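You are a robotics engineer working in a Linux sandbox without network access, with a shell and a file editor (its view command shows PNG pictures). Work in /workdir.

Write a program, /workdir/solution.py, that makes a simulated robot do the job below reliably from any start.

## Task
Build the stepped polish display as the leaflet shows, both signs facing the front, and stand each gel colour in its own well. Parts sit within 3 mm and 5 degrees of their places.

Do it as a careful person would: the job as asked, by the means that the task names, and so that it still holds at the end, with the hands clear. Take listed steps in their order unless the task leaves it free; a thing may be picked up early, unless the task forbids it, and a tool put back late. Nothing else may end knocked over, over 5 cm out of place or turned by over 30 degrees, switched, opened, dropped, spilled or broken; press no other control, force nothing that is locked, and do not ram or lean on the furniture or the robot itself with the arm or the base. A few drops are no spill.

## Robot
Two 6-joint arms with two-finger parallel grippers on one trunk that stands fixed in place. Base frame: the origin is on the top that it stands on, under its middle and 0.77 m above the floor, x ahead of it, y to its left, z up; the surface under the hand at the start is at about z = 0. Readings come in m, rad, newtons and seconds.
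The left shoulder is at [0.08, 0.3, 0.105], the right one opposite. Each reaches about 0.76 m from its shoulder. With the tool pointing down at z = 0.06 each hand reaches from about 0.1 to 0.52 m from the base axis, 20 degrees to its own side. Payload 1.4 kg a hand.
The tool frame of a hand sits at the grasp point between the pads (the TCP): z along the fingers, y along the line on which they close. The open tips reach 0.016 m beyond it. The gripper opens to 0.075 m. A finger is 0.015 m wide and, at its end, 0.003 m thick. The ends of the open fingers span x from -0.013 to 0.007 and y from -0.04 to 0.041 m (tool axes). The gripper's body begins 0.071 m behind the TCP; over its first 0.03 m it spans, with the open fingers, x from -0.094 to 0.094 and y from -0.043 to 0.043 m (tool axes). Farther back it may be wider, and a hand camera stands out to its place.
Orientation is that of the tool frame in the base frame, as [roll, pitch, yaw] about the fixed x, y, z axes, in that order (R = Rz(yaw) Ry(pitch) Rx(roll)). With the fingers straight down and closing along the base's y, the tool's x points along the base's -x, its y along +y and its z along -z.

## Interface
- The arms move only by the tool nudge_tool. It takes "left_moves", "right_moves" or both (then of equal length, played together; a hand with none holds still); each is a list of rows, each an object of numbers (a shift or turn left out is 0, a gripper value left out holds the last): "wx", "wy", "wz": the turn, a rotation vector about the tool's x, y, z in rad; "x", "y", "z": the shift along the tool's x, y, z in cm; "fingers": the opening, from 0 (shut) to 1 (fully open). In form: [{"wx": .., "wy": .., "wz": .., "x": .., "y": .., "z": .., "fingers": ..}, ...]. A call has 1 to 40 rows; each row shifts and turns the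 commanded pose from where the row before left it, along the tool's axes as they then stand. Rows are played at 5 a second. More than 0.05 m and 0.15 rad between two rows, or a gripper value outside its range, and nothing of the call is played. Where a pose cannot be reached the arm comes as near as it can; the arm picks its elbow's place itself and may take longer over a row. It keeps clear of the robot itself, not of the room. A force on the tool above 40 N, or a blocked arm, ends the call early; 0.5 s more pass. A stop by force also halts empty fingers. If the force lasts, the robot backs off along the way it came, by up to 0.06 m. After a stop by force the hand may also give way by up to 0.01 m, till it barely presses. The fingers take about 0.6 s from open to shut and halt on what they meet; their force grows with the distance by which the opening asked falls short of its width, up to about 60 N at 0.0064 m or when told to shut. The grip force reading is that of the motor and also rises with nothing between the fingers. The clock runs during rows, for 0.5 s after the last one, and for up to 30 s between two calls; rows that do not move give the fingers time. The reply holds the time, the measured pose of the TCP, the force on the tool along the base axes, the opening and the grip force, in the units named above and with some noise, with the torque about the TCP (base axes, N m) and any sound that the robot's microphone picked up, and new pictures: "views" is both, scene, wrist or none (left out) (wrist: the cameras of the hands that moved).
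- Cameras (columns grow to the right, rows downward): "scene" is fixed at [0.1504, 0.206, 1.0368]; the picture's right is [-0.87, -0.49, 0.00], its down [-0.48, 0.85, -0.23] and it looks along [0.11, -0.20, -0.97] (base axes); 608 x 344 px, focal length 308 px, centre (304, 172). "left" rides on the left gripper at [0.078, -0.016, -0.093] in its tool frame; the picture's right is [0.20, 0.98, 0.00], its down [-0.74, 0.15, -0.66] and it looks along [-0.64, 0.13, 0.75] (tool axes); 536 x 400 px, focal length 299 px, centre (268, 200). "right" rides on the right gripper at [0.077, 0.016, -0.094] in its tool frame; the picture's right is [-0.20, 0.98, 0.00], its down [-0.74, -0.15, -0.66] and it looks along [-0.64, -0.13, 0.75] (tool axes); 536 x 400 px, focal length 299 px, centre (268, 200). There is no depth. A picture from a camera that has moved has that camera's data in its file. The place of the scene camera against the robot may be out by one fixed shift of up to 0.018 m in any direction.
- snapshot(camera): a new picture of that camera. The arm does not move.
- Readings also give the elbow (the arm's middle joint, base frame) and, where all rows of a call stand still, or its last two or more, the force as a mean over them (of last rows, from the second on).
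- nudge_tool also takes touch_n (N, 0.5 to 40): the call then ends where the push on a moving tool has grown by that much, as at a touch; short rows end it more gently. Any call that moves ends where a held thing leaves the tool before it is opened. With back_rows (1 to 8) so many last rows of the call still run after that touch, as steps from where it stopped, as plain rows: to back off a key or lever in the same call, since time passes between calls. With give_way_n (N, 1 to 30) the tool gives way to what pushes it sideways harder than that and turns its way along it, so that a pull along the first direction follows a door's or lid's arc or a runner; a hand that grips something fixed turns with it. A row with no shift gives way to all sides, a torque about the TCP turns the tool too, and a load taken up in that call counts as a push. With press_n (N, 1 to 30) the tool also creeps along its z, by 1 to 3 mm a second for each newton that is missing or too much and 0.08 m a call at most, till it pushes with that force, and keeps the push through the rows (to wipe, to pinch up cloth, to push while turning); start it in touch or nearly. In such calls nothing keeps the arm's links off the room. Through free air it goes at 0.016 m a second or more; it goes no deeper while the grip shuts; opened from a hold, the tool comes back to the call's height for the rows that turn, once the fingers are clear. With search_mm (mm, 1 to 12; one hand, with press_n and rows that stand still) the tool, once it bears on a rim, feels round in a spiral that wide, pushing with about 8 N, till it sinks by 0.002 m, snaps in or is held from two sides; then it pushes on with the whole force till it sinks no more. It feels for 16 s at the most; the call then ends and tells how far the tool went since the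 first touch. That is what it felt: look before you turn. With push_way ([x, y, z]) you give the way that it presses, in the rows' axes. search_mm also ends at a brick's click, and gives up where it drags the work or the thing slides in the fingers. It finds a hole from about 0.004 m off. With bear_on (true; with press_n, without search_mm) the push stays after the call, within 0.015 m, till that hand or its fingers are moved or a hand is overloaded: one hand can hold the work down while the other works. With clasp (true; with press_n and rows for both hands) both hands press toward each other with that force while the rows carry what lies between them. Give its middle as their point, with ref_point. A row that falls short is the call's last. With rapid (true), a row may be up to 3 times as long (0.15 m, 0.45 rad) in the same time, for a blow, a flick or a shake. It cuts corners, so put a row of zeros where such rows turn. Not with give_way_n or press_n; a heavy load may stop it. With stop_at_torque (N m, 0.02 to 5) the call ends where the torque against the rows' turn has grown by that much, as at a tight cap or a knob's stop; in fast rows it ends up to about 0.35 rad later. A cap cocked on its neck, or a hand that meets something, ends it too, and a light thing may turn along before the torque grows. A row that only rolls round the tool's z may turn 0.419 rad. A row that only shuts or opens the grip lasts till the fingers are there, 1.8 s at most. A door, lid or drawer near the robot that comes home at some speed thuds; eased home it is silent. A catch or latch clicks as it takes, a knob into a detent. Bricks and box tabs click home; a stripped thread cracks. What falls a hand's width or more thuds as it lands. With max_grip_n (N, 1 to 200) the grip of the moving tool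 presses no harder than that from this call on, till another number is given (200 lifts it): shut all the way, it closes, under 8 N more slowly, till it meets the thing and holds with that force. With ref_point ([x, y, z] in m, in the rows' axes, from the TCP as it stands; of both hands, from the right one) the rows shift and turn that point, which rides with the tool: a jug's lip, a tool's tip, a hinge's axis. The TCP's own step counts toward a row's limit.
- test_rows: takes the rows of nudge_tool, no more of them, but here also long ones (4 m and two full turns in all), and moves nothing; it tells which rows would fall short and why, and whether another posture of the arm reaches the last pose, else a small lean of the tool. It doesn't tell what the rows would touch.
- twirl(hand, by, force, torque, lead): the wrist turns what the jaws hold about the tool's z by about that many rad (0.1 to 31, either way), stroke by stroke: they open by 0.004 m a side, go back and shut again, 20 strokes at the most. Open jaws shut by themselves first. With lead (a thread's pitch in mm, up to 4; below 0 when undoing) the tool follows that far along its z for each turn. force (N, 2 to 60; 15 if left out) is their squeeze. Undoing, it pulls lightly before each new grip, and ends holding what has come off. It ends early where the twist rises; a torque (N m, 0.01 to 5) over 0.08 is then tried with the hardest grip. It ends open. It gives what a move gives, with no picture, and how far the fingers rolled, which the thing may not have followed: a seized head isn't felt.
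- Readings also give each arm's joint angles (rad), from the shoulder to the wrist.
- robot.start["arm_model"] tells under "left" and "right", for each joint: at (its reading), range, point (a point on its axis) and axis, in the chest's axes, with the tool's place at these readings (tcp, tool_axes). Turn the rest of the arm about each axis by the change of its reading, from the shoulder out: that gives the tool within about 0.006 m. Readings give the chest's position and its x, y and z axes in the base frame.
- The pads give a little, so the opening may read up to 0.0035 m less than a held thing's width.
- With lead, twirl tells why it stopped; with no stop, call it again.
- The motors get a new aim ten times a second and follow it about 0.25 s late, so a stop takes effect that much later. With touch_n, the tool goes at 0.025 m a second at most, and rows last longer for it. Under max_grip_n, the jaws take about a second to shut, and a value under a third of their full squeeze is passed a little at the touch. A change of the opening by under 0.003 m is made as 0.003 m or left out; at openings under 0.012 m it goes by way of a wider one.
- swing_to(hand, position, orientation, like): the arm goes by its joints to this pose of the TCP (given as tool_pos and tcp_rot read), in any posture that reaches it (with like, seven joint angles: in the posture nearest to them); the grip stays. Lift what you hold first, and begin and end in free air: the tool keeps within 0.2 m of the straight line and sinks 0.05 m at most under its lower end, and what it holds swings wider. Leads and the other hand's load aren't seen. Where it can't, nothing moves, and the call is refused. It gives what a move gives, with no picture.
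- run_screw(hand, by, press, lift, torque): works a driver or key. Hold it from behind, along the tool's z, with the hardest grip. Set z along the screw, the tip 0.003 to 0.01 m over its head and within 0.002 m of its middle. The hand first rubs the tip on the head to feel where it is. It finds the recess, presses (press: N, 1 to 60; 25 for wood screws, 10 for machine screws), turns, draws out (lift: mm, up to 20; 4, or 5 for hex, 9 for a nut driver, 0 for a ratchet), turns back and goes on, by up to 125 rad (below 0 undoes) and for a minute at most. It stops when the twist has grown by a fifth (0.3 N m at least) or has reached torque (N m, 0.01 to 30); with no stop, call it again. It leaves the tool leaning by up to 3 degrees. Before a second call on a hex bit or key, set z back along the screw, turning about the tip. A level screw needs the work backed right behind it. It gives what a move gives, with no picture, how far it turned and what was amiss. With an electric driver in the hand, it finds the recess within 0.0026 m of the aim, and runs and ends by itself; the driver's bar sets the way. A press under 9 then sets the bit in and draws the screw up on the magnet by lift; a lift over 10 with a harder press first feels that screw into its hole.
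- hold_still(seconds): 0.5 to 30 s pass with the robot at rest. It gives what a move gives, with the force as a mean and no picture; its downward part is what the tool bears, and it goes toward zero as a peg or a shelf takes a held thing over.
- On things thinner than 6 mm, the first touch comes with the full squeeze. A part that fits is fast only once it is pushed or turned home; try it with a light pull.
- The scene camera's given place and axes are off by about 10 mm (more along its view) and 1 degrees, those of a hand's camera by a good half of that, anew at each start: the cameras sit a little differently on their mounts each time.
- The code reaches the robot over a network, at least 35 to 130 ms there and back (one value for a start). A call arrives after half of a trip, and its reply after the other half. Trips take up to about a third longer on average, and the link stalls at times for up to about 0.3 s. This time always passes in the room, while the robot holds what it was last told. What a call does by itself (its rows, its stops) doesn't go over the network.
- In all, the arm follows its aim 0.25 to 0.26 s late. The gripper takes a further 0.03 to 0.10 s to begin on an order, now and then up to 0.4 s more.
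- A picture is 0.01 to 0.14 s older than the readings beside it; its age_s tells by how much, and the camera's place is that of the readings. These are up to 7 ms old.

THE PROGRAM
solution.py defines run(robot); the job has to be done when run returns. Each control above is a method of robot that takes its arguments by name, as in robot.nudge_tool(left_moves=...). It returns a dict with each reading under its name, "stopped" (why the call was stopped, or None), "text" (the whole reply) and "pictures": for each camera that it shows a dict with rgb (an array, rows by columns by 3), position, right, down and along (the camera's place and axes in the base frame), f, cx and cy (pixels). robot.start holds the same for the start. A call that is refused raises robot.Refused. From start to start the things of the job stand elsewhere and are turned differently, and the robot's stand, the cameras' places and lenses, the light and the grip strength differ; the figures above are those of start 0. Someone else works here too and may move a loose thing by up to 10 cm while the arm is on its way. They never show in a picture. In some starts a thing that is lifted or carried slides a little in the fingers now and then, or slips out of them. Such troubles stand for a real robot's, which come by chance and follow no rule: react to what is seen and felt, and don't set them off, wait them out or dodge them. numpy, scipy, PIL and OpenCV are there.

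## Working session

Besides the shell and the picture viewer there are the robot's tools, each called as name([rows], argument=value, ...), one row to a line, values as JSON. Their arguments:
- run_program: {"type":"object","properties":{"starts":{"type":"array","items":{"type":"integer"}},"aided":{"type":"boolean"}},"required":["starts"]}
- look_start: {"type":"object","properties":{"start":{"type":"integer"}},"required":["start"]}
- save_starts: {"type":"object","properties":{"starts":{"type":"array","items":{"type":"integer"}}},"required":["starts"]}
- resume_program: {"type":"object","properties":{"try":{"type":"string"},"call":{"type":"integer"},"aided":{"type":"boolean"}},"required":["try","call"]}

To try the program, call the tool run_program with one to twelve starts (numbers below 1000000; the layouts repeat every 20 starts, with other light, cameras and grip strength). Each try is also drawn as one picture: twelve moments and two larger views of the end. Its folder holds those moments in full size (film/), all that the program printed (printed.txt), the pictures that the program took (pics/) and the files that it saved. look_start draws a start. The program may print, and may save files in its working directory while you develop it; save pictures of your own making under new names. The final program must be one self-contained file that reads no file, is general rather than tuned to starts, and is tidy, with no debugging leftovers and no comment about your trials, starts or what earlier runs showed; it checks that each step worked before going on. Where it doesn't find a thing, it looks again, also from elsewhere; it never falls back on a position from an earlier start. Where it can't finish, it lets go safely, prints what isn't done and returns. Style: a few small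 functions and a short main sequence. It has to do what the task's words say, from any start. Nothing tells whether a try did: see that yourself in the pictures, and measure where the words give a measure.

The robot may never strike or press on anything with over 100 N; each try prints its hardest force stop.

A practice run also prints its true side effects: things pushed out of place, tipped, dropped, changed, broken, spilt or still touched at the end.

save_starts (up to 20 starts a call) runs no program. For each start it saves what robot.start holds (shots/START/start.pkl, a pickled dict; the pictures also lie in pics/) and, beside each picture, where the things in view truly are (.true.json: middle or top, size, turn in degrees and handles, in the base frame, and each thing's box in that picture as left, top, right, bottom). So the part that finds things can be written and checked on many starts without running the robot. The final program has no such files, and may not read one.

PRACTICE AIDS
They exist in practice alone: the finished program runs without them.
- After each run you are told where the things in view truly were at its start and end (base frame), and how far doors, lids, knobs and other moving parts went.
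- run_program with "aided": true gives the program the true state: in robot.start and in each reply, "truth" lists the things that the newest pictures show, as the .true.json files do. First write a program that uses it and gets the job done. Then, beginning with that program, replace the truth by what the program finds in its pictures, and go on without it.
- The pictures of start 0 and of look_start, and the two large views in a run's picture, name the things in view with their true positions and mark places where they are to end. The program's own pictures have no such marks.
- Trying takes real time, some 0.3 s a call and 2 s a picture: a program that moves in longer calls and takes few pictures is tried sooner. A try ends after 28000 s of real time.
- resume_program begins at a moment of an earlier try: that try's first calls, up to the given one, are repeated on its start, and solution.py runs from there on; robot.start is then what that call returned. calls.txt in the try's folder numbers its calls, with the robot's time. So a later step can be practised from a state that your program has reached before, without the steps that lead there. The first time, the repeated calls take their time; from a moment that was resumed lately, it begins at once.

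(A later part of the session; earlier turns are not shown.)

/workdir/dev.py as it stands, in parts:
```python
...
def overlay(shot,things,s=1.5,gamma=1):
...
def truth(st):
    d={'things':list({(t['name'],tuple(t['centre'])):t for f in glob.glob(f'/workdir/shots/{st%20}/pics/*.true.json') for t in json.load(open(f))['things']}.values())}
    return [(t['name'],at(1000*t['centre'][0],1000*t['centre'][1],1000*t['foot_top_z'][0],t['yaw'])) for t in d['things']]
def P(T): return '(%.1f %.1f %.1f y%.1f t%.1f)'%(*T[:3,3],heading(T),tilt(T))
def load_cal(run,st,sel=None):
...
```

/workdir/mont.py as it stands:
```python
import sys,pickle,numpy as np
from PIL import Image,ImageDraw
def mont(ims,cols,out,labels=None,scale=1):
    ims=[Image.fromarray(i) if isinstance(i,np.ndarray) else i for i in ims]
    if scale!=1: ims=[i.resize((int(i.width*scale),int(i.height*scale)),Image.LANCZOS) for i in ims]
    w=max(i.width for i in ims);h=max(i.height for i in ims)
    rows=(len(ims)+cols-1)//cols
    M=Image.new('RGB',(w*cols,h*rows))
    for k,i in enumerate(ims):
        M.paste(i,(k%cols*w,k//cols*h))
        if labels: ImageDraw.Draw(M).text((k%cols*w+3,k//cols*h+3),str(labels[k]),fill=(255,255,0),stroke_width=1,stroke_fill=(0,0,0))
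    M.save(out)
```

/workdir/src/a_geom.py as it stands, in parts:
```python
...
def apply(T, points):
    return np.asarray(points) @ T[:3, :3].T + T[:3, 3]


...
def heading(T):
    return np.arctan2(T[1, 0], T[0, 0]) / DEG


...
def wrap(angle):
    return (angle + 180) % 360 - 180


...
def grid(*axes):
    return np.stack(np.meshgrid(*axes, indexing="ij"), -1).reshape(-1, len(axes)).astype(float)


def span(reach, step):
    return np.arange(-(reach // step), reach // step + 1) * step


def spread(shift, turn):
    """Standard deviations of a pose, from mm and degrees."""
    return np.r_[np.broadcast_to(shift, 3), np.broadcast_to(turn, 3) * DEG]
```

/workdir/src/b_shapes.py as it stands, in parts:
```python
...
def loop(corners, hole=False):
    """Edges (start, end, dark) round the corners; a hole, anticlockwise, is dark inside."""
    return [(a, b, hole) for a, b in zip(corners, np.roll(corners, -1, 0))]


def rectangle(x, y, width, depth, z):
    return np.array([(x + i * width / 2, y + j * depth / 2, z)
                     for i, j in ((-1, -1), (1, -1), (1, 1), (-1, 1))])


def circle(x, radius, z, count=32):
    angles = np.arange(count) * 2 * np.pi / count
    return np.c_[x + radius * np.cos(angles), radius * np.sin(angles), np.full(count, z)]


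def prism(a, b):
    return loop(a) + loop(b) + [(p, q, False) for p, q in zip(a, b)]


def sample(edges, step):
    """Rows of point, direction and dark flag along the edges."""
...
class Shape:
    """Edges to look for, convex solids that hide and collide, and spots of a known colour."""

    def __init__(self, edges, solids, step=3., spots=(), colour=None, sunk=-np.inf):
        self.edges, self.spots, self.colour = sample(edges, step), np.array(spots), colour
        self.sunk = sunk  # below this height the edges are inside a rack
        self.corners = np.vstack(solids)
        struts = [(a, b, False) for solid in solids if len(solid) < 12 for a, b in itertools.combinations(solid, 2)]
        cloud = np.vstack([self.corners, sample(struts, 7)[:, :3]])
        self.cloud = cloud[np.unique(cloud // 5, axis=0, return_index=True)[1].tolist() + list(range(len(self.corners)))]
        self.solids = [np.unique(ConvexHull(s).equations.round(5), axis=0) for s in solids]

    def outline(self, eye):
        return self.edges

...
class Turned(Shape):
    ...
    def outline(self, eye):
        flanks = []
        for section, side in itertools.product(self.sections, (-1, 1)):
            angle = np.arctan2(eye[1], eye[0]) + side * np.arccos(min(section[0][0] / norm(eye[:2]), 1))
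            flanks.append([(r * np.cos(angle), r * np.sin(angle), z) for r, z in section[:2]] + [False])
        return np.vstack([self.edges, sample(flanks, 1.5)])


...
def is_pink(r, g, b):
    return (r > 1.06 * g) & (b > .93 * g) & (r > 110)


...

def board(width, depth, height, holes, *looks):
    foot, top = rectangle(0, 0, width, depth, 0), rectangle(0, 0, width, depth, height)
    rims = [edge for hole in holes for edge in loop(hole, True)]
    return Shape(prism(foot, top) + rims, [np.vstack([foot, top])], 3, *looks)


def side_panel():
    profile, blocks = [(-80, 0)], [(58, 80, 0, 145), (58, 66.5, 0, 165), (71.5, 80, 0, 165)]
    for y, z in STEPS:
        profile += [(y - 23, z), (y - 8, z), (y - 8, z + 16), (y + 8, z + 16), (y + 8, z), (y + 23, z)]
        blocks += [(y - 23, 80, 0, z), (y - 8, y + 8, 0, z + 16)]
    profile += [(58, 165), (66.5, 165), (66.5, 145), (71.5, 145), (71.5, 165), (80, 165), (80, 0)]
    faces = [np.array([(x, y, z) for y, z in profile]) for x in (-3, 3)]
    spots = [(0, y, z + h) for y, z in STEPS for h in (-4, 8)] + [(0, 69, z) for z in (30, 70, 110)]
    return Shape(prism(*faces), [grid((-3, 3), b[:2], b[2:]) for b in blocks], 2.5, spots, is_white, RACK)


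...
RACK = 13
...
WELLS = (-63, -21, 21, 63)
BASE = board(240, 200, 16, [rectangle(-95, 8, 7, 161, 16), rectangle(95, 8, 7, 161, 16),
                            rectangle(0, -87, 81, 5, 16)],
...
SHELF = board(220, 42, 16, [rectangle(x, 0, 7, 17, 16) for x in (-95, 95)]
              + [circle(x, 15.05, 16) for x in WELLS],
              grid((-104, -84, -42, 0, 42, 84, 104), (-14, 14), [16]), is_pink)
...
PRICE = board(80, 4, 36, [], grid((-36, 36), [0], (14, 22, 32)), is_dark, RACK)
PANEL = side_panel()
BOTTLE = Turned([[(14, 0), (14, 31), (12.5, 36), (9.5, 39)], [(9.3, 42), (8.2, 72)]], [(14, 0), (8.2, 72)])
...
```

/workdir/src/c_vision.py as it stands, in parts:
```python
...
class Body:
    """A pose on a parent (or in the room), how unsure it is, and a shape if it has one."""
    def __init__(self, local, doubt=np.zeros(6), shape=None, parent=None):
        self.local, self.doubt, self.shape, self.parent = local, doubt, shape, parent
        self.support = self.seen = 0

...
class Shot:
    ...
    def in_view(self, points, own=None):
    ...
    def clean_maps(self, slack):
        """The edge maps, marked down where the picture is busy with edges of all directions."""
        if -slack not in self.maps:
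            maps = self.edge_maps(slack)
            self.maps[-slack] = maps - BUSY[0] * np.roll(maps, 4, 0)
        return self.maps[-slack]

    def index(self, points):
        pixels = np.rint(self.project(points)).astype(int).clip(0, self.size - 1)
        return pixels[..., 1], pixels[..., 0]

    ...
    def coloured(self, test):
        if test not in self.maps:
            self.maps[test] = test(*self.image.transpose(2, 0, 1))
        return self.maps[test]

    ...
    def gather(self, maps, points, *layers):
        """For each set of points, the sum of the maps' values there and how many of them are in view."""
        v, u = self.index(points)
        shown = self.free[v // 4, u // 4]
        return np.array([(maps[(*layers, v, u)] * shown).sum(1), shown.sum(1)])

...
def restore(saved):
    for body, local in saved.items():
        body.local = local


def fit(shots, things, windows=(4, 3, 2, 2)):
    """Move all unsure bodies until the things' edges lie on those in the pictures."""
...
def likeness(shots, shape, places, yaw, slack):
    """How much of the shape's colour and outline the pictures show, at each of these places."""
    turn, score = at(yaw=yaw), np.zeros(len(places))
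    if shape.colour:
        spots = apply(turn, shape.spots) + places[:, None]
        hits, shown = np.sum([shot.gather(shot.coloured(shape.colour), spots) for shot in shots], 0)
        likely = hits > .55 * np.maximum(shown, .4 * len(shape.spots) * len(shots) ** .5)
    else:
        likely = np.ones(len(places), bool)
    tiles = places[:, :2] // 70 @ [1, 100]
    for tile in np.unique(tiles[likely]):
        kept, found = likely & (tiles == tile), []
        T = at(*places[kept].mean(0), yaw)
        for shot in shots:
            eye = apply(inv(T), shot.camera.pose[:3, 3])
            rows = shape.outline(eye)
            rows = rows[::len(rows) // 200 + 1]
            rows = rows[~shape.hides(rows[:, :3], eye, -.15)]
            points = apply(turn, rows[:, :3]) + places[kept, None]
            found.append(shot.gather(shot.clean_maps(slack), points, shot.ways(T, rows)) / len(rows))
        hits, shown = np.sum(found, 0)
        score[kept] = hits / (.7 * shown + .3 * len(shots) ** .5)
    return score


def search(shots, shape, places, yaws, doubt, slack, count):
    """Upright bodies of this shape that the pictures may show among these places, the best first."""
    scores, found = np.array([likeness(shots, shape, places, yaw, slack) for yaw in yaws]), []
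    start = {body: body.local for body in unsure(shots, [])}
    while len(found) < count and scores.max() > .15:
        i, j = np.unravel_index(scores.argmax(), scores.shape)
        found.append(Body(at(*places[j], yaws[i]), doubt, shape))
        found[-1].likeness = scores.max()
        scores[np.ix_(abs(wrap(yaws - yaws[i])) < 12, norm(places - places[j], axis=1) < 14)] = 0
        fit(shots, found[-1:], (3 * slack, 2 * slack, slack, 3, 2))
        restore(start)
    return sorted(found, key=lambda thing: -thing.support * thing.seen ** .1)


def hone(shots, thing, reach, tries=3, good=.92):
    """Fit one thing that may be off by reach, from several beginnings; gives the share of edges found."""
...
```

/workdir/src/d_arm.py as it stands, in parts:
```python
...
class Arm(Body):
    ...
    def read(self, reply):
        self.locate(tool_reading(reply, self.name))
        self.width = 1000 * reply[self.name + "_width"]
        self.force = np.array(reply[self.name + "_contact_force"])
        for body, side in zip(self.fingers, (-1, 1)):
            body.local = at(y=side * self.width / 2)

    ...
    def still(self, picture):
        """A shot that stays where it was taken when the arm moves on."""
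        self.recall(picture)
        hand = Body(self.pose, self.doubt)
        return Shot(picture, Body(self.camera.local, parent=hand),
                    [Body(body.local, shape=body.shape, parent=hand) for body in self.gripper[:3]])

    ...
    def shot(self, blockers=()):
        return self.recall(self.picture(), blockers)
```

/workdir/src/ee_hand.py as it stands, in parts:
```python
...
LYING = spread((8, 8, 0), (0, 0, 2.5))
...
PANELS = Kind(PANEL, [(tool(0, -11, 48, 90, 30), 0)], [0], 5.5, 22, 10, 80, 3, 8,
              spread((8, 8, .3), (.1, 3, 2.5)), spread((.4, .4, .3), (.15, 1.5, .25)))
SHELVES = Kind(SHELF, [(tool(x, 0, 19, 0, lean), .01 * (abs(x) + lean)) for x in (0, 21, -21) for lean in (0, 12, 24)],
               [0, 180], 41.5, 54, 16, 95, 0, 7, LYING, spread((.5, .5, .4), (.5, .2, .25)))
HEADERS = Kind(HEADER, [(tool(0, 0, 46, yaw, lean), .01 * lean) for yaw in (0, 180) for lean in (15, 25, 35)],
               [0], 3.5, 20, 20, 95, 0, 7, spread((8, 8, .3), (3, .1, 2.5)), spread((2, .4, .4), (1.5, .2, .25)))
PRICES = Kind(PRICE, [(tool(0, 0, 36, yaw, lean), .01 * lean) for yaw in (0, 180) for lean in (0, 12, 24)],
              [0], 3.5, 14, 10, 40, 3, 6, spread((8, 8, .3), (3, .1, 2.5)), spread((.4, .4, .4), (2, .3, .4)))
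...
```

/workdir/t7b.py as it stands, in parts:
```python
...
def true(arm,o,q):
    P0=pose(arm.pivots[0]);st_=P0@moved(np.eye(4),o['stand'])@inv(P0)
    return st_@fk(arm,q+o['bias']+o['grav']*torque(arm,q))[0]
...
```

View /workdir/v/m.png

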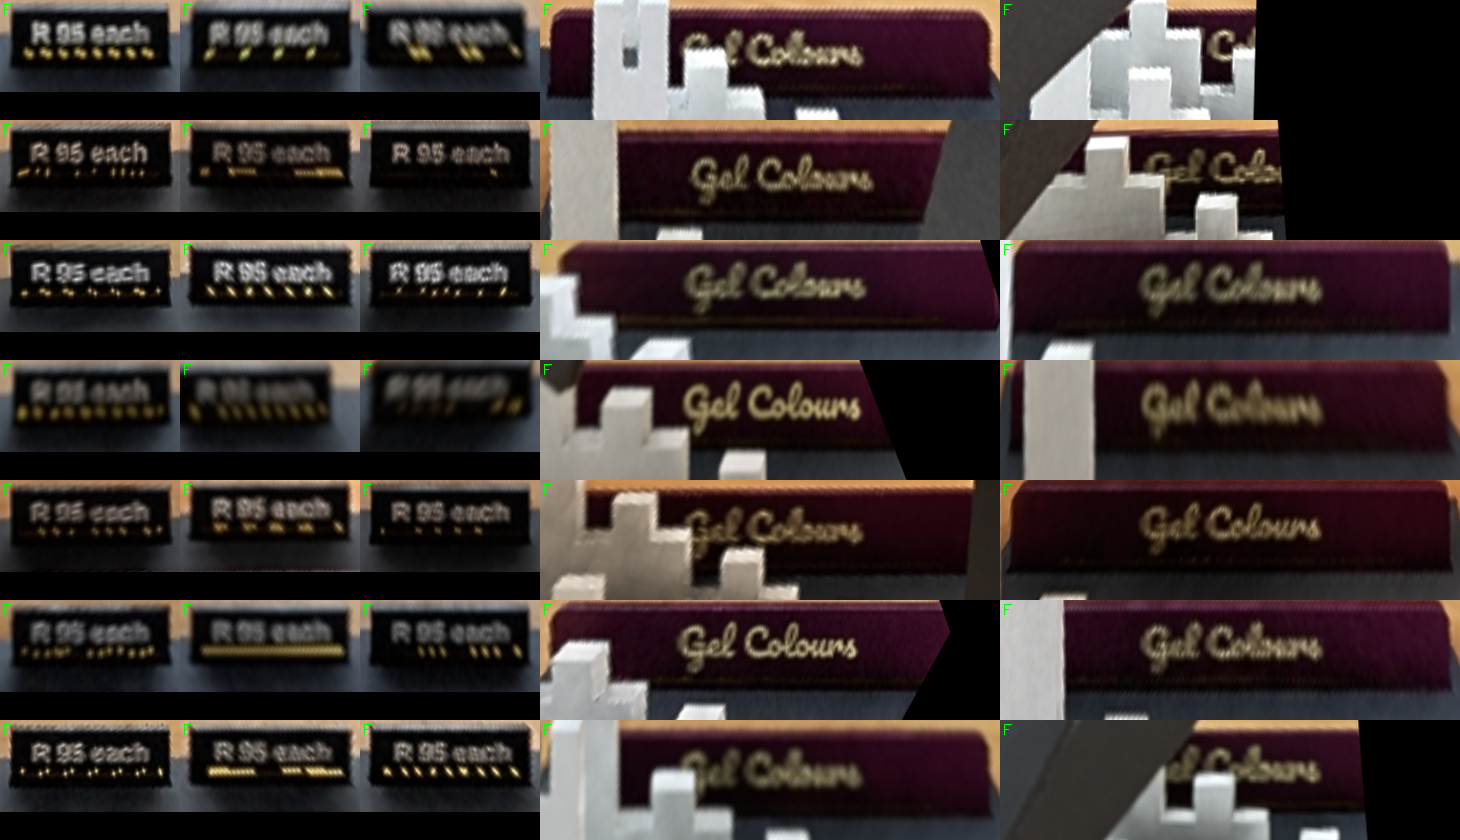

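```bash
cd /workdir && export OMP_NUM_THREADS=1 && cat > s3.py <<'E'
exec(open('dev.py').read())
BUSY=[.7]
st=109
arms,log,base=load_cal(20,st);arm=arms[0];arm.doubt=spread(1.5,.35)
shots=[arm.still(p) for p in log['left'][6:]]
for n,T in truth(st):
    if 'shelf' in n: print(P(T))
bs=[Body(T,LYING,SHELF) for n,T in truth(st) if 'shelf' in n]
ims=[overlay(s,bs,1)[...,::-1] for s in shots]
cv2.imwrite('v/m.png',np.vstack([np.hstack(ims[:3]),np.hstack(ims[3:])]))
for s in (4,5,9):
  for f in glob.glob(f'shots/{s}/pics/*scene*.true.json'):
    for t in json.load(open(f))['things']:
        if 'shelf' in t['name']: print(s,t)
E
python3 s3.py
```

```text
(235.0 342.0 12.0 y-93.0 t0.0)
(317.0 309.0 12.0 y89.0 t0.0)
(380.0 326.0 12.0 y-93.0 t0.0)
4 {'name': 'bottle shelf', 'centre': [0.225, 0.287, 0.02], 'size': [0.22, 0.042, 0.016], 'yaw': -87.0, 'tilt': 0, 'foot_top_z': [0.012, 0.028], 'box': [112, 170, 200, 193]}
4 {'name': 'bottle shelf', 'centre': [0.298, 0.286, 0.02], 'size': [0.22, 0.042, 0.016], 'yaw': -89.0, 'tilt': 0, 'foot_top_z': [0.012, 0.028], 'box': [110, 138, 205, 164]}
4 {'name': 'bottle shelf', 'centre': [0.365, 0.349, 0.02], 'size': [0.22, 0.042, 0.016], 'yaw': -89.0, 'tilt': 0, 'foot_top_z': [0.012, 0.028], 'box': [96, 109, 183, 134]}
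5 {'name': 'bottle shelf', 'centre': [0.222, 0.32, 0.02], 'size': [0.22, 0.042, 0.016], 'yaw': 97.0, 'tilt': 0, 'foot_top_z': [0.012, 0.028], 'box': [128, 152, 188, 177]}
5 {'name': 'bottle shelf', 'centre': [0.303, 0.281, 0.02], 'size': [0.22, 0.042, 0.016], 'yaw': -91.0, 'tilt': 0, 'foot_top_z': [0.012, 0.028], 'box': [168, 150, 215, 176]}
5 {'name': 'bottle shelf', 'centre': [0.376, 0.278, 0.02], 'size': [0.22, 0.042, 0.016], 'yaw': -90.0, 'tilt': 0, 'foot_top_z': [0.012, 0.028], 'box': [193, 147, 223, 164]}
9 {'name': 'bottle shelf', 'centre': [0.235, 0.342, 0.02], 'size': [0.22, 0.042, 0.016], 'yaw': -93.0, 'tilt': 0, 'foot_top_z': [0.012, 0.028], 'box': [217, 239, 295, 322]}
9 {'name': 'bottle shelf', 'centre': [0.317, 0.309, 0.02], 'size': [0.22, 0.042, 0.016], 'yaw': 89.0, 'tilt': 0, 'foot_top_z': [0.012, 0.028], 'box': [203, 215, 279, 289]}
9 {'name': 'bottle shelf', 'centre': [0.38, 0.326, 0.02], 'size': [0.22, 0.042, 0.016], 'yaw': -93.0, 'tilt': 0, 'foot_top_z': [0.012, 0.028], 'box': [178, 209, 258, 279]}
```

View /workdir/v/m.png

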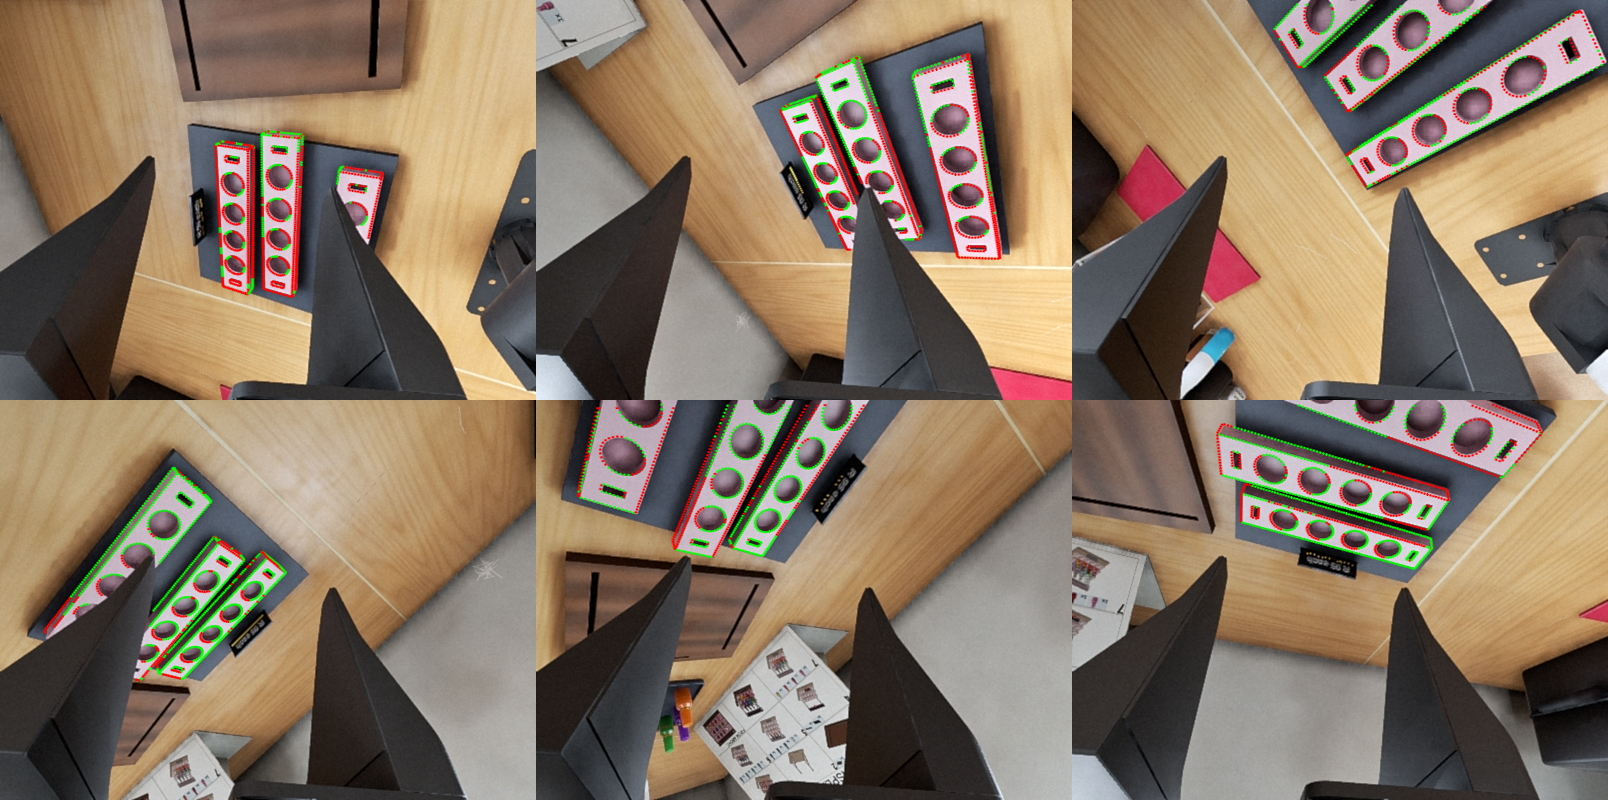

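```bash
cd /workdir && export OMP_NUM_THREADS=1 && cat > s3.py <<'E'
exec(open('dev.py').read())
BUSY=[.7]
st=109
arms,log,base=load_cal(20,st);arm=arms[0];arm.doubt=spread(1.5,.35)
shots=[arm.still(p) for p in log['left'][6:]]
for n,T in truth(st):
    if 'shelf' in n:
        print(P(T),likeness(shots,SHELF,T[None,:3,3],heading(T),3))
        for s in shots:
            p=apply(T,SHELF.spots);v=s.in_view(p)
            print('   ',v.sum(),np.median(s.image[s.index(p[v])],0) if v.any() else '',s.coloured(is_pink)[s.index(p[v])].mean())
E
python3 s3.py 2>&1 | grep -v Warn
```

```text
(235.0 342.0 12.0 y-93.0 t0.0) [0.96]
    3 [227.51 206.11 221.25] 1.0
    14 [236.62 212.33 228.76] 1.0
    14 [222.87 200.35 215.56] 1.0
    8 [202.8  185.87 199.63] 1.0
    6 [191.87 173.42 186.27] 1.0
    8 [207.52 188.78 201.91] 1.0
(317.0 309.0 12.0 y89.0 t0.0) [0.98]
    14 [221.82 202.14 217.55] 1.0
    11 [232.65 216.61 231.89] 0.7272727272727273
    7 [212.59 193.01 207.35] 1.0
    11 [214.52 205.34 217.48] 0.18181818181818182
    10 [203.26 187.95 200.67] 0.9
    14 [211.75 201.03 214.17] 0.07142857142857142
(380.0 326.0 12.0 y-93.0 t0.0) [0.]
    14 [218.51 201.75 215.5 ] 0.8571428571428571
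    12 [234.33 220.45 235.15] 0.4166666666666667
    5 [202.69 183.49 197.31] 1.0
    14 [217.55 207.15 219.47] 0.07142857142857142
    10 [207.99 197.9  210.01] 0.0
    14 [211.05 202.33 214.01] 0.07142857142857142
```

```bash
cd /workdir && python3 - <<'E'
s=open('src/b_shapes.py').read()
s=s.replace('''    """Edges to look for, convex solids that hide and collide, and spots of a known colour."""

    def __init__(self, edges, solids, step=3., spots=(), colour=None, sunk=-np.inf):
        self.edges, self.spots, self.colour = sample(edges, step), np.array(spots), colour
''','''    """Edges to look for, convex solids that hide and collide, and spots that pass a test of colour."""

    def __init__(self, edges, solids, step=3., looks=(), sunk=-np.inf):
        self.edges, self.looks = sample(edges, step), dict(looks)
''')
s=s.replace('''    return (r > 1.06 * g) & (b > .93 * g) & (r > 110)
''','''    return (r > .98 * g) & (b > .88 * g) & (r > 100)
''')
s=s.replace('''def board(width, depth, height, holes, *looks):
    foot, top = rectangle(0, 0, width, depth, 0), rectangle(0, 0, width, depth, height)
    rims = [edge for hole in holes for edge in loop(hole, True)]
    return Shape(prism(foot, top) + rims, [np.vstack([foot, top])], 3, *looks)
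''','''def is_plum(r, g, b):
    return (g < 55) & (r > 1.4 * g + 3)


def is_lettered(r, g, b):
    ground = cv2.morphologyEx(g, cv2.MORPH_OPEN, np.ones((9, 9)))
    return cv2.dilate(np.uint8((ground < 55) & (g > 1.4 * ground + 15)), np.ones((3, 3))) > 0


def board(width, depth, holes, looks):
    foot, top = rectangle(0, 0, width, depth, 0), rectangle(0, 0, width, depth, 16)
    rims = [edge for hole in holes for edge in loop(hole, True)]
    return Shape(prism(foot, top) + rims, [np.vstack([foot, top])], 3, looks)


def sign(half, looks):
    """A card of 4 mm from one half of its outline."""
    profile = half + [(-x, z) for x, z in half[::-1]]
    faces = [np.array([(x, y, z) for x, z in profile]) for y in (-2, 2)]
    return Shape(loop(faces[0]) + loop(faces[1]), [grid((-half[0][0], half[0][0]), (-2, 2), (0, half[-1][1]))], 2.5, looks, RACK)
''')
s=s.replace("2.5, spots, is_white, RACK)","2.5, {is_white: np.array(spots)}, RACK)")
a=s.index('BASE = board');b=s.index('PANEL = side_panel()')
s=s[:a]+'''BASE = board(240, 200, [rectangle(-95, 8, 7, 161, 16), rectangle(95, 8, 7, 161, 16), rectangle(0, -87, 81, 5, 16)],
             {is_brown: grid((-110, -60, 0, 60, 110), (-70, 0, 90), [16])})
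SHELF = board(220, 42, [rectangle(x, 0, 7, 17, 16) for x in (-95, 95)] + [circle(x, 15.05, 16) for x in WELLS],
              {is_pink: grid((-104, -84, -42, 0, 42, 84, 104), (-14, 14), [16])})
HEADER = sign([(110, 0), (110, 42), (107.7, 47.7), (102, 50)],
              {is_plum: grid((-100, -80, -60, 60, 80, 100), [0], (20, 40)), is_lettered: grid(span(40, 8), [0], [25])})
PRICE = sign([(40, 0), (40, 36)],
             {is_dark: grid((-36, 36), [0], (14, 22, 32)), is_lettered: grid(span(25, 5), [0], [23])})
'''+s[b:]
open('src/b_shapes.py','w').write(s)
s=open('src/c_vision.py').read()
a=s.index('    if shape.colour:');b=s.index('    tiles = places')
s=s[:a]+'''    likely = np.ones(len(places), bool)
    for test, spots in shape.looks.items():
        points = apply(turn, spots) + places[likely, None]
        hits, shown = np.sum([shot.gather(shot.coloured(test), points) for shot in shots], 0)
        likely[likely] = hits > .5 * np.maximum(shown, .4 * len(spots) * len(shots) ** .5)
'''+s[b:]
s=s.replace('BUSY[0] *','.7 *')
s=s.replace('''        found[-1].likeness = scores.max()
        scores[np.ix_(abs(wrap(yaws - yaws[i])) < 12, norm(places - places[j], axis=1) < 14)] = 0
        fit(shots, found[-1:], (3 * slack, 2 * slack, slack, 3, 2))
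        restore(start)
    return sorted(found, key=lambda thing: -thing.support * thing.seen ** .1)
''','''        fit(shots, found[-1:], (3 * slack, 2 * slack, slack, 3, 2))
        restore(start)
        found[-1].merit = scores.max() ** .5 * found[-1].support
        scores[np.ix_(abs(wrap(yaws - yaws[i])) < 12, norm(places - places[j], axis=1) < 14)] = 0
    return sorted(found, key=lambda thing: -thing.merit)
''')
s=s.replace("self.support = self.seen = 0","self.support = self.seen = self.merit = 0")
open('src/c_vision.py','w').write(s)
E
cat > f1.py <<'E'
exec(open('dev.py').read())
K={'panel':(PANELS,'right',4,np.arange(-180,180,5.),2,'side panel'),'shelf':(SHELVES,'left',12,np.arange(0,180,4.),3,'bottle shelf'),
'header':(HEADERS,'right',4,np.arange(0,180,3.),1,'header sign'),'price':(PRICES,'left',4,np.arange(0,180,6.),1,'price sign'),
'bottle':(PANELS._replace(shape=BOTTLE,loose=spread((6,6,.5),0)),'right',4,np.zeros(1),12,'gel')}
for what in sys.argv[1].split(','):
  kind,side,z,yaws,n,name=K[what]
  for st in map(int,sys.argv[2:] or (101,102,104,106,108,109,113)):
   for side in ('left','right'):
    arms,log,base=load_cal(20,st);arm=arms[side=='right'];arm.doubt=spread(1.5,.35)
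    shots=[arm.still(p) for p in log[side][6:]]
    t=time.time()
    step=4 if what=='bottle' else 6
    places=grid(np.arange(130,500,step),arm.side*np.arange(100,640,step),[z])
    f=search(shots,kind.shape,places,yaws,kind.loose,3,n+4)
    T=[t for nm,t in truth(st) if name in nm]
    print(what,st,side,'%.0fs'%(time.time()-t),*['%.0f/%.0f/e%.0f'%(100*b.merit,100*b.support,min(norm((b.pose-t)[:3,3]) for t in T)) for b in f[:n+2]])
E
export OMP_NUM_THREADS=1
(python3 f1.py shelf,header,bottle  > v/a.txt &  python3 f1.py price,panel > v/b.txt; wait); cat v/a.txt v/b.txt
```

```text
shelf 101 left 4s 93/98/e0 83/93/e1 81/97/e1 65/78/e42 61/77/e41
shelf 101 right 5s 28/41/e597 25/38/e564 24/36/e506 23/33/e477 23/34/e435
shelf 102 left 4s 94/98/e1 90/98/e2 89/99/e1 66/78/e43 63/74/e43
shelf 102 right 3s 31/44/e576 30/44/e602 27/41/e557 25/37/e543 23/35/e570
shelf 104 left 4s 98/99/e1 96/99/e2 90/96/e2 69/78/e43 65/76/e44
shelf 104 right 3s 23/37/e472 15/25/e493 15/25/e518 14/24/e657 13/22/e450
shelf 106 left 4s 92/95/e2 89/96/e2 83/92/e2 61/73/e44 59/71/e40
shelf 106 right 3s 25/38/e578 24/37/e615 24/36/e597 23/34/e754 20/30/e488
shelf 108 left 4s 97/99/e2 97/98/e2 88/93/e2 62/75/e40 61/72/e44
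shelf 108 right 2s 17/34/e980 17/32/e974 16/30/e978 15/30/e979 12/26/e967
shelf 109 left 4s 96/98/e1 94/98/e1 88/94/e0 67/76/e42 64/73/e42
shelf 109 right 3s 22/34/e576 20/31/e483 19/29/e478 19/29/e452 18/28/e452
shelf 113 left 4s 96/99/e2 93/98/e2 91/96/e2 68/80/e41 67/81/e41
shelf 113 right 2s 22/36/e559 20/32/e544 17/29/e643 15/28/e660 13/29/e636
header 101 left 1s
header 101 right 2s 50/65/e2
header 102 left 1s
header 102 right 2s 69/78/e1
header 104 left 1s
header 104 right 2s 74/82/e2 67/79/e11 62/73/e14
header 106 left 1s
header 106 right 2s 53/66/e6
header 108 left 1s
header 108 right 2s 77/83/e2 70/80/e17 66/81/e3
header 109 left 1s
header 109 right 2s 70/79/e3 70/80/e45 56/66/e12
header 113 left 1s
header 113 right 2s 49/60/e38 49/59/e5 42/53/e3
bottle 101 left 2s 31/47/e467 30/45/e474 29/44/e514 29/40/e531 29/47/e444 29/42/e386 27/40/e572 26/38/e480 26/37/e514 25/38/e516 25/41/e506 23/38/e534 22/36/e471 22/36/e528
bottle 101 right 2s 84/91/e1 80/92/e2 76/88/e1 75/85/e2 72/87/e58 68/83/e2 67/86/e50 66/84/e56 65/72/e1 64/75/e57 63/74/e1 62/83/e3 33/48/e91 32/43/e106
bottle 102 left 2s 29/53/e279 29/51/e285 29/44/e487 27/42/e447 26/44/e428 25/43/e421 25/42/e429 23/40/e413 22/37/e531 22/39/e536 21/36/e422 21/36/e444 20/36/e460 20/36/e439
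bottle 102 right 2s 85/93/e1 84/89/e1 83/89/e1 81/92/e1 81/92/e1 77/91/e0 74/86/e1 74/94/e57 72/86/e1 71/89/e57 68/86/e57 63/77/e58 35/46/e126 32/43/e136
bottle 104 left 2s 25/35/e467 23/34/e501 22/39/e503 22/36/e455 22/37/e416 21/36/e519 21/36/e444 21/33/e446 21/34/e431 21/32/e462 20/35/e508 20/36/e475 20/32/e422 20/34/e479
bottle 104 right 2s 87/91/e2 82/90/e3 81/88/e3 80/87/e2 80/82/e2 78/90/e57 75/89/e2 70/86/e3 70/78/e45 67/86/e56 63/79/e3 59/70/e56 36/52/e162 30/45/e25
bottle 106 left 2s 31/44/e488 29/43/e529 27/41/e448 27/45/e293 23/38/e488 23/34/e428 22/35/e526 21/35/e539 21/35/e572 20/33/e413 20/34/e444 19/33/e522 18/31/e480 16/28/e406
bottle 106 right 2s 86/88/e1 76/81/e1 75/83/e1 74/84/e1 73/84/e1 70/81/e1 69/78/e1 66/81/e1 66/80/e44 64/80/e58 60/80/e57 58/69/e57 32/46/e145 29/43/e25
bottle 108 left 2s 27/39/e444 24/38/e486 23/38/e299 23/41/e531 21/35/e508 20/33/e417 20/36/e444 20/31/e435 19/32/e450 18/34/e398 18/31/e450 17/31/e524 17/30/e417 16/28/e467
bottle 108 right 2s 88/90/e2 88/96/e56 86/89/e2 82/88/e1 82/89/e1 79/90/e58 75/89/e1 73/87/e1 72/90/e2 68/89/e58 65/77/e56 65/85/e1 32/48/e54 28/42/e29
bottle 109 left 2s 32/52/e263 29/44/e289 27/43/e405 25/38/e428 24/37/e429 24/42/e389 22/37/e471 22/38/e428 22/37/e421 21/38/e413 20/34/e517 20/35/e444 19/35/e507 19/32/e381
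bottle 109 right 2s 87/90/e1 83/92/e1 81/88/e1 78/91/e1 76/88/e59 76/90/e1 73/89/e58 72/86/e1 71/85/e1 71/88/e1 70/88/e58 66/78/e57 32/46/e28 30/46/e50
bottle 113 left 2s 32/51/e424 32/46/e466 30/46/e520 30/44/e484 30/48/e475 30/48/e499 29/45/e508 26/40/e468 26/41/e499 26/41/e477 25/37/e521 25/40/e436 25/37/e423 23/36/e518
bottle 113 right 2s 87/92/e1 85/89/e1 81/86/e57 80/90/e1 76/85/e57 76/83/e1 76/84/e1 71/86/e1 68/84/e57 64/75/e1 63/76/e52 63/80/e1 31/46/e16 26/40/e65
price 101 left 1s 67/74/e0 55/68/e1 47/58/e3
price 101 right 1s 61/84/e649 59/86/e649 37/56/e861
price 102 left 1s 76/84/e1 64/73/e2 44/56/e3
price 102 right 1s 58/69/e830 57/66/e830 55/66/e827
price 104 left 1s 67/72/e1 58/67/e2 44/53/e4
price 104 right 1s 75/87/e802 72/83/e806 71/81/e803
price 106 left 1s 53/60/e3 47/58/e2 36/45/e0
price 106 right 1s 58/70/e855 36/45/e857 33/42/e839
price 108 left 1s 61/68/e1 53/62/e2 51/62/e2
price 108 right 1s 62/75/e816 60/75/e808 59/71/e818
price 109 left 1s 56/63/e1 52/60/e0 45/53/e4
price 109 right 1s 63/76/e806 56/71/e825 54/65/e820
price 113 left 1s 65/72/e2 57/65/e3 42/52/e4
price 113 right 1s 41/52/e802 39/50/e797 37/45/e805
panel 101 left 7s 32/45/e709 31/46/e697 31/43/e728 26/36/e757
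panel 101 right 13s 61/79/e1 48/66/e5 43/62/e12 31/46/e35
panel 102 left 6s 28/46/e709 22/34/e700 21/34/e739 20/30/e719
panel 102 right 10s 72/92/e1 64/88/e1 32/48/e21 31/47/e24
panel 104 left 7s 34/46/e707 30/47/e653 29/45/e670 21/33/e724
panel 104 right 10s 64/82/e3 55/71/e3 35/50/e18 32/45/e136
panel 106 left 7s 19/27/e722 18/28/e693 17/27/e742 16/25/e711
panel 106 right 9s 67/85/e1 60/82/e1 35/49/e12 30/46/e17
panel 108 left 5s 20/32/e728 19/32/e711 18/30/e724 17/30/e741
panel 108 right 5s 61/80/e9 55/72/e2 29/44/e136 27/40/e34
panel 109 left 7s 22/35/e649 19/31/e702 18/28/e738 18/28/e625
panel 109 right 9s 72/90/e0 65/85/e1 33/48/e20 32/48/e15
panel 113 left 6s 31/46/e737 27/41/e707 24/37/e657 23/35/e659
panel 113 right 7s 70/87/e2 63/82/e1 33/47/e135 28/41/e25
```

```bash
cd /workdir && export OMP_NUM_THREADS=1 && cat > s4.py <<'E'
exec(open('dev.py').read())
out={};rows=[]
for st in (101,102,104,106,108,109,113):
    arms,log,base=load_cal(20,st);arm=arms[1];arm.doubt=spread(1.5,.35)
    shots=[arm.still(p) for p in log['right'][6:]]
    places=grid(np.arange(130,500,4),arm.side*np.arange(100,640,4),[4])
    f=search(shots,BOTTLE,places,np.zeros(1),spread((6,6,.5),0),3,12)
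    T=[(nm,t) for nm,t in truth(st) if 'gel' in nm];res=[]
    for b in f:
        px=[]
        for s in shots:
            p=apply(b.pose,grid((-3,3),(-3,3),(12,20,28,50,58,66)))
            keep=s.blockers;s.blockers=keep+[o for o in f if o is not b]
            px.append(s.image[s.index(p[s.in_view(p)])]);s.blockers=keep
        c=np.median(np.vstack(px),0)
        nm=[n for n,t in T if norm((t-b.pose)[:3,3])<8]
        res.append((nm[0] if nm else '?',c))
    res.sort(key=lambda r:(r[0],r[1].sum()))
    print(st,*['%s %d,%d,%d'%(n.replace('gel ','').replace(' gel','')[:6],*c) for n,c in res],sep=' | ')
    out[st]=res
pickle.dump(out,open('col.pkl','wb'))
E
python3 s4.py
```

```text
101 | ? 36,30,24 | ? 97,55,30 | ? 92,94,102 | ? 233,234,233 | blue p 40,57,164 | green  39,102,31 | orange 196,89,16 | pink p 208,120,159 | purple 81,28,117 | red po 195,35,38 | teal p 34,167,176 | yellow 247,238,59
102 | ? 28,19,14 | ? 80,39,18 | ? 95,90,88 | ? 210,203,192 | blue p 48,62,161 | green  36,95,26 | orange 191,81,12 | pink p 191,103,125 | purple 81,26,99 | red po 167,23,21 | teal p 42,156,155 | yellow 208,181,28
104 | ? 40,33,30 | ? 110,61,36 | ? 108,112,124 | ? 223,228,233 | blue p 56,73,190 | green  42,114,40 | orange 214,111,26 | pink p 219,137,181 | purple 97,36,138 | red po 204,41,51 | teal p 50,200,208 | yellow 229,216,44
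106 | ? 39,32,24 | ? 75,36,17 | ? 85,81,81 | ? 222,216,210 | blue p 41,51,149 | green  43,99,29 | orange 164,66,12 | pink p 187,106,126 | purple 82,29,99 | red po 165,22,25 | teal p 36,148,151 | yellow 209,182,29
108 | ? 26,16,11 | ? 100,42,15 | ? 86,74,68 | ? 200,183,163 | blue p 31,37,104 | green  36,86,20 | orange 180,67,7 | pink p 200,106,122 | purple 76,22,82 | red po 185,28,24 | teal p 40,189,182 | yellow 211,174,20
109 | ? 30,26,21 | ? 87,45,26 | ? 81,81,85 | ? 192,190,188 | blue p 36,45,138 | green  35,90,29 | orange 170,73,13 | pink p 177,100,131 | purple 77,29,107 | red po 177,38,48 | teal p 41,154,156 | yellow 187,164,28
113 | ? 26,21,17 | ? 82,48,30 | ? 67,69,72 | ? 187,187,181 | blue p 30,42,120 | green  29,81,22 | orange 173,73,11 | pink p 162,84,109 | purple 61,19,81 | red po 167,25,28 | teal p 36,145,148 | yellow 185,161,36
```

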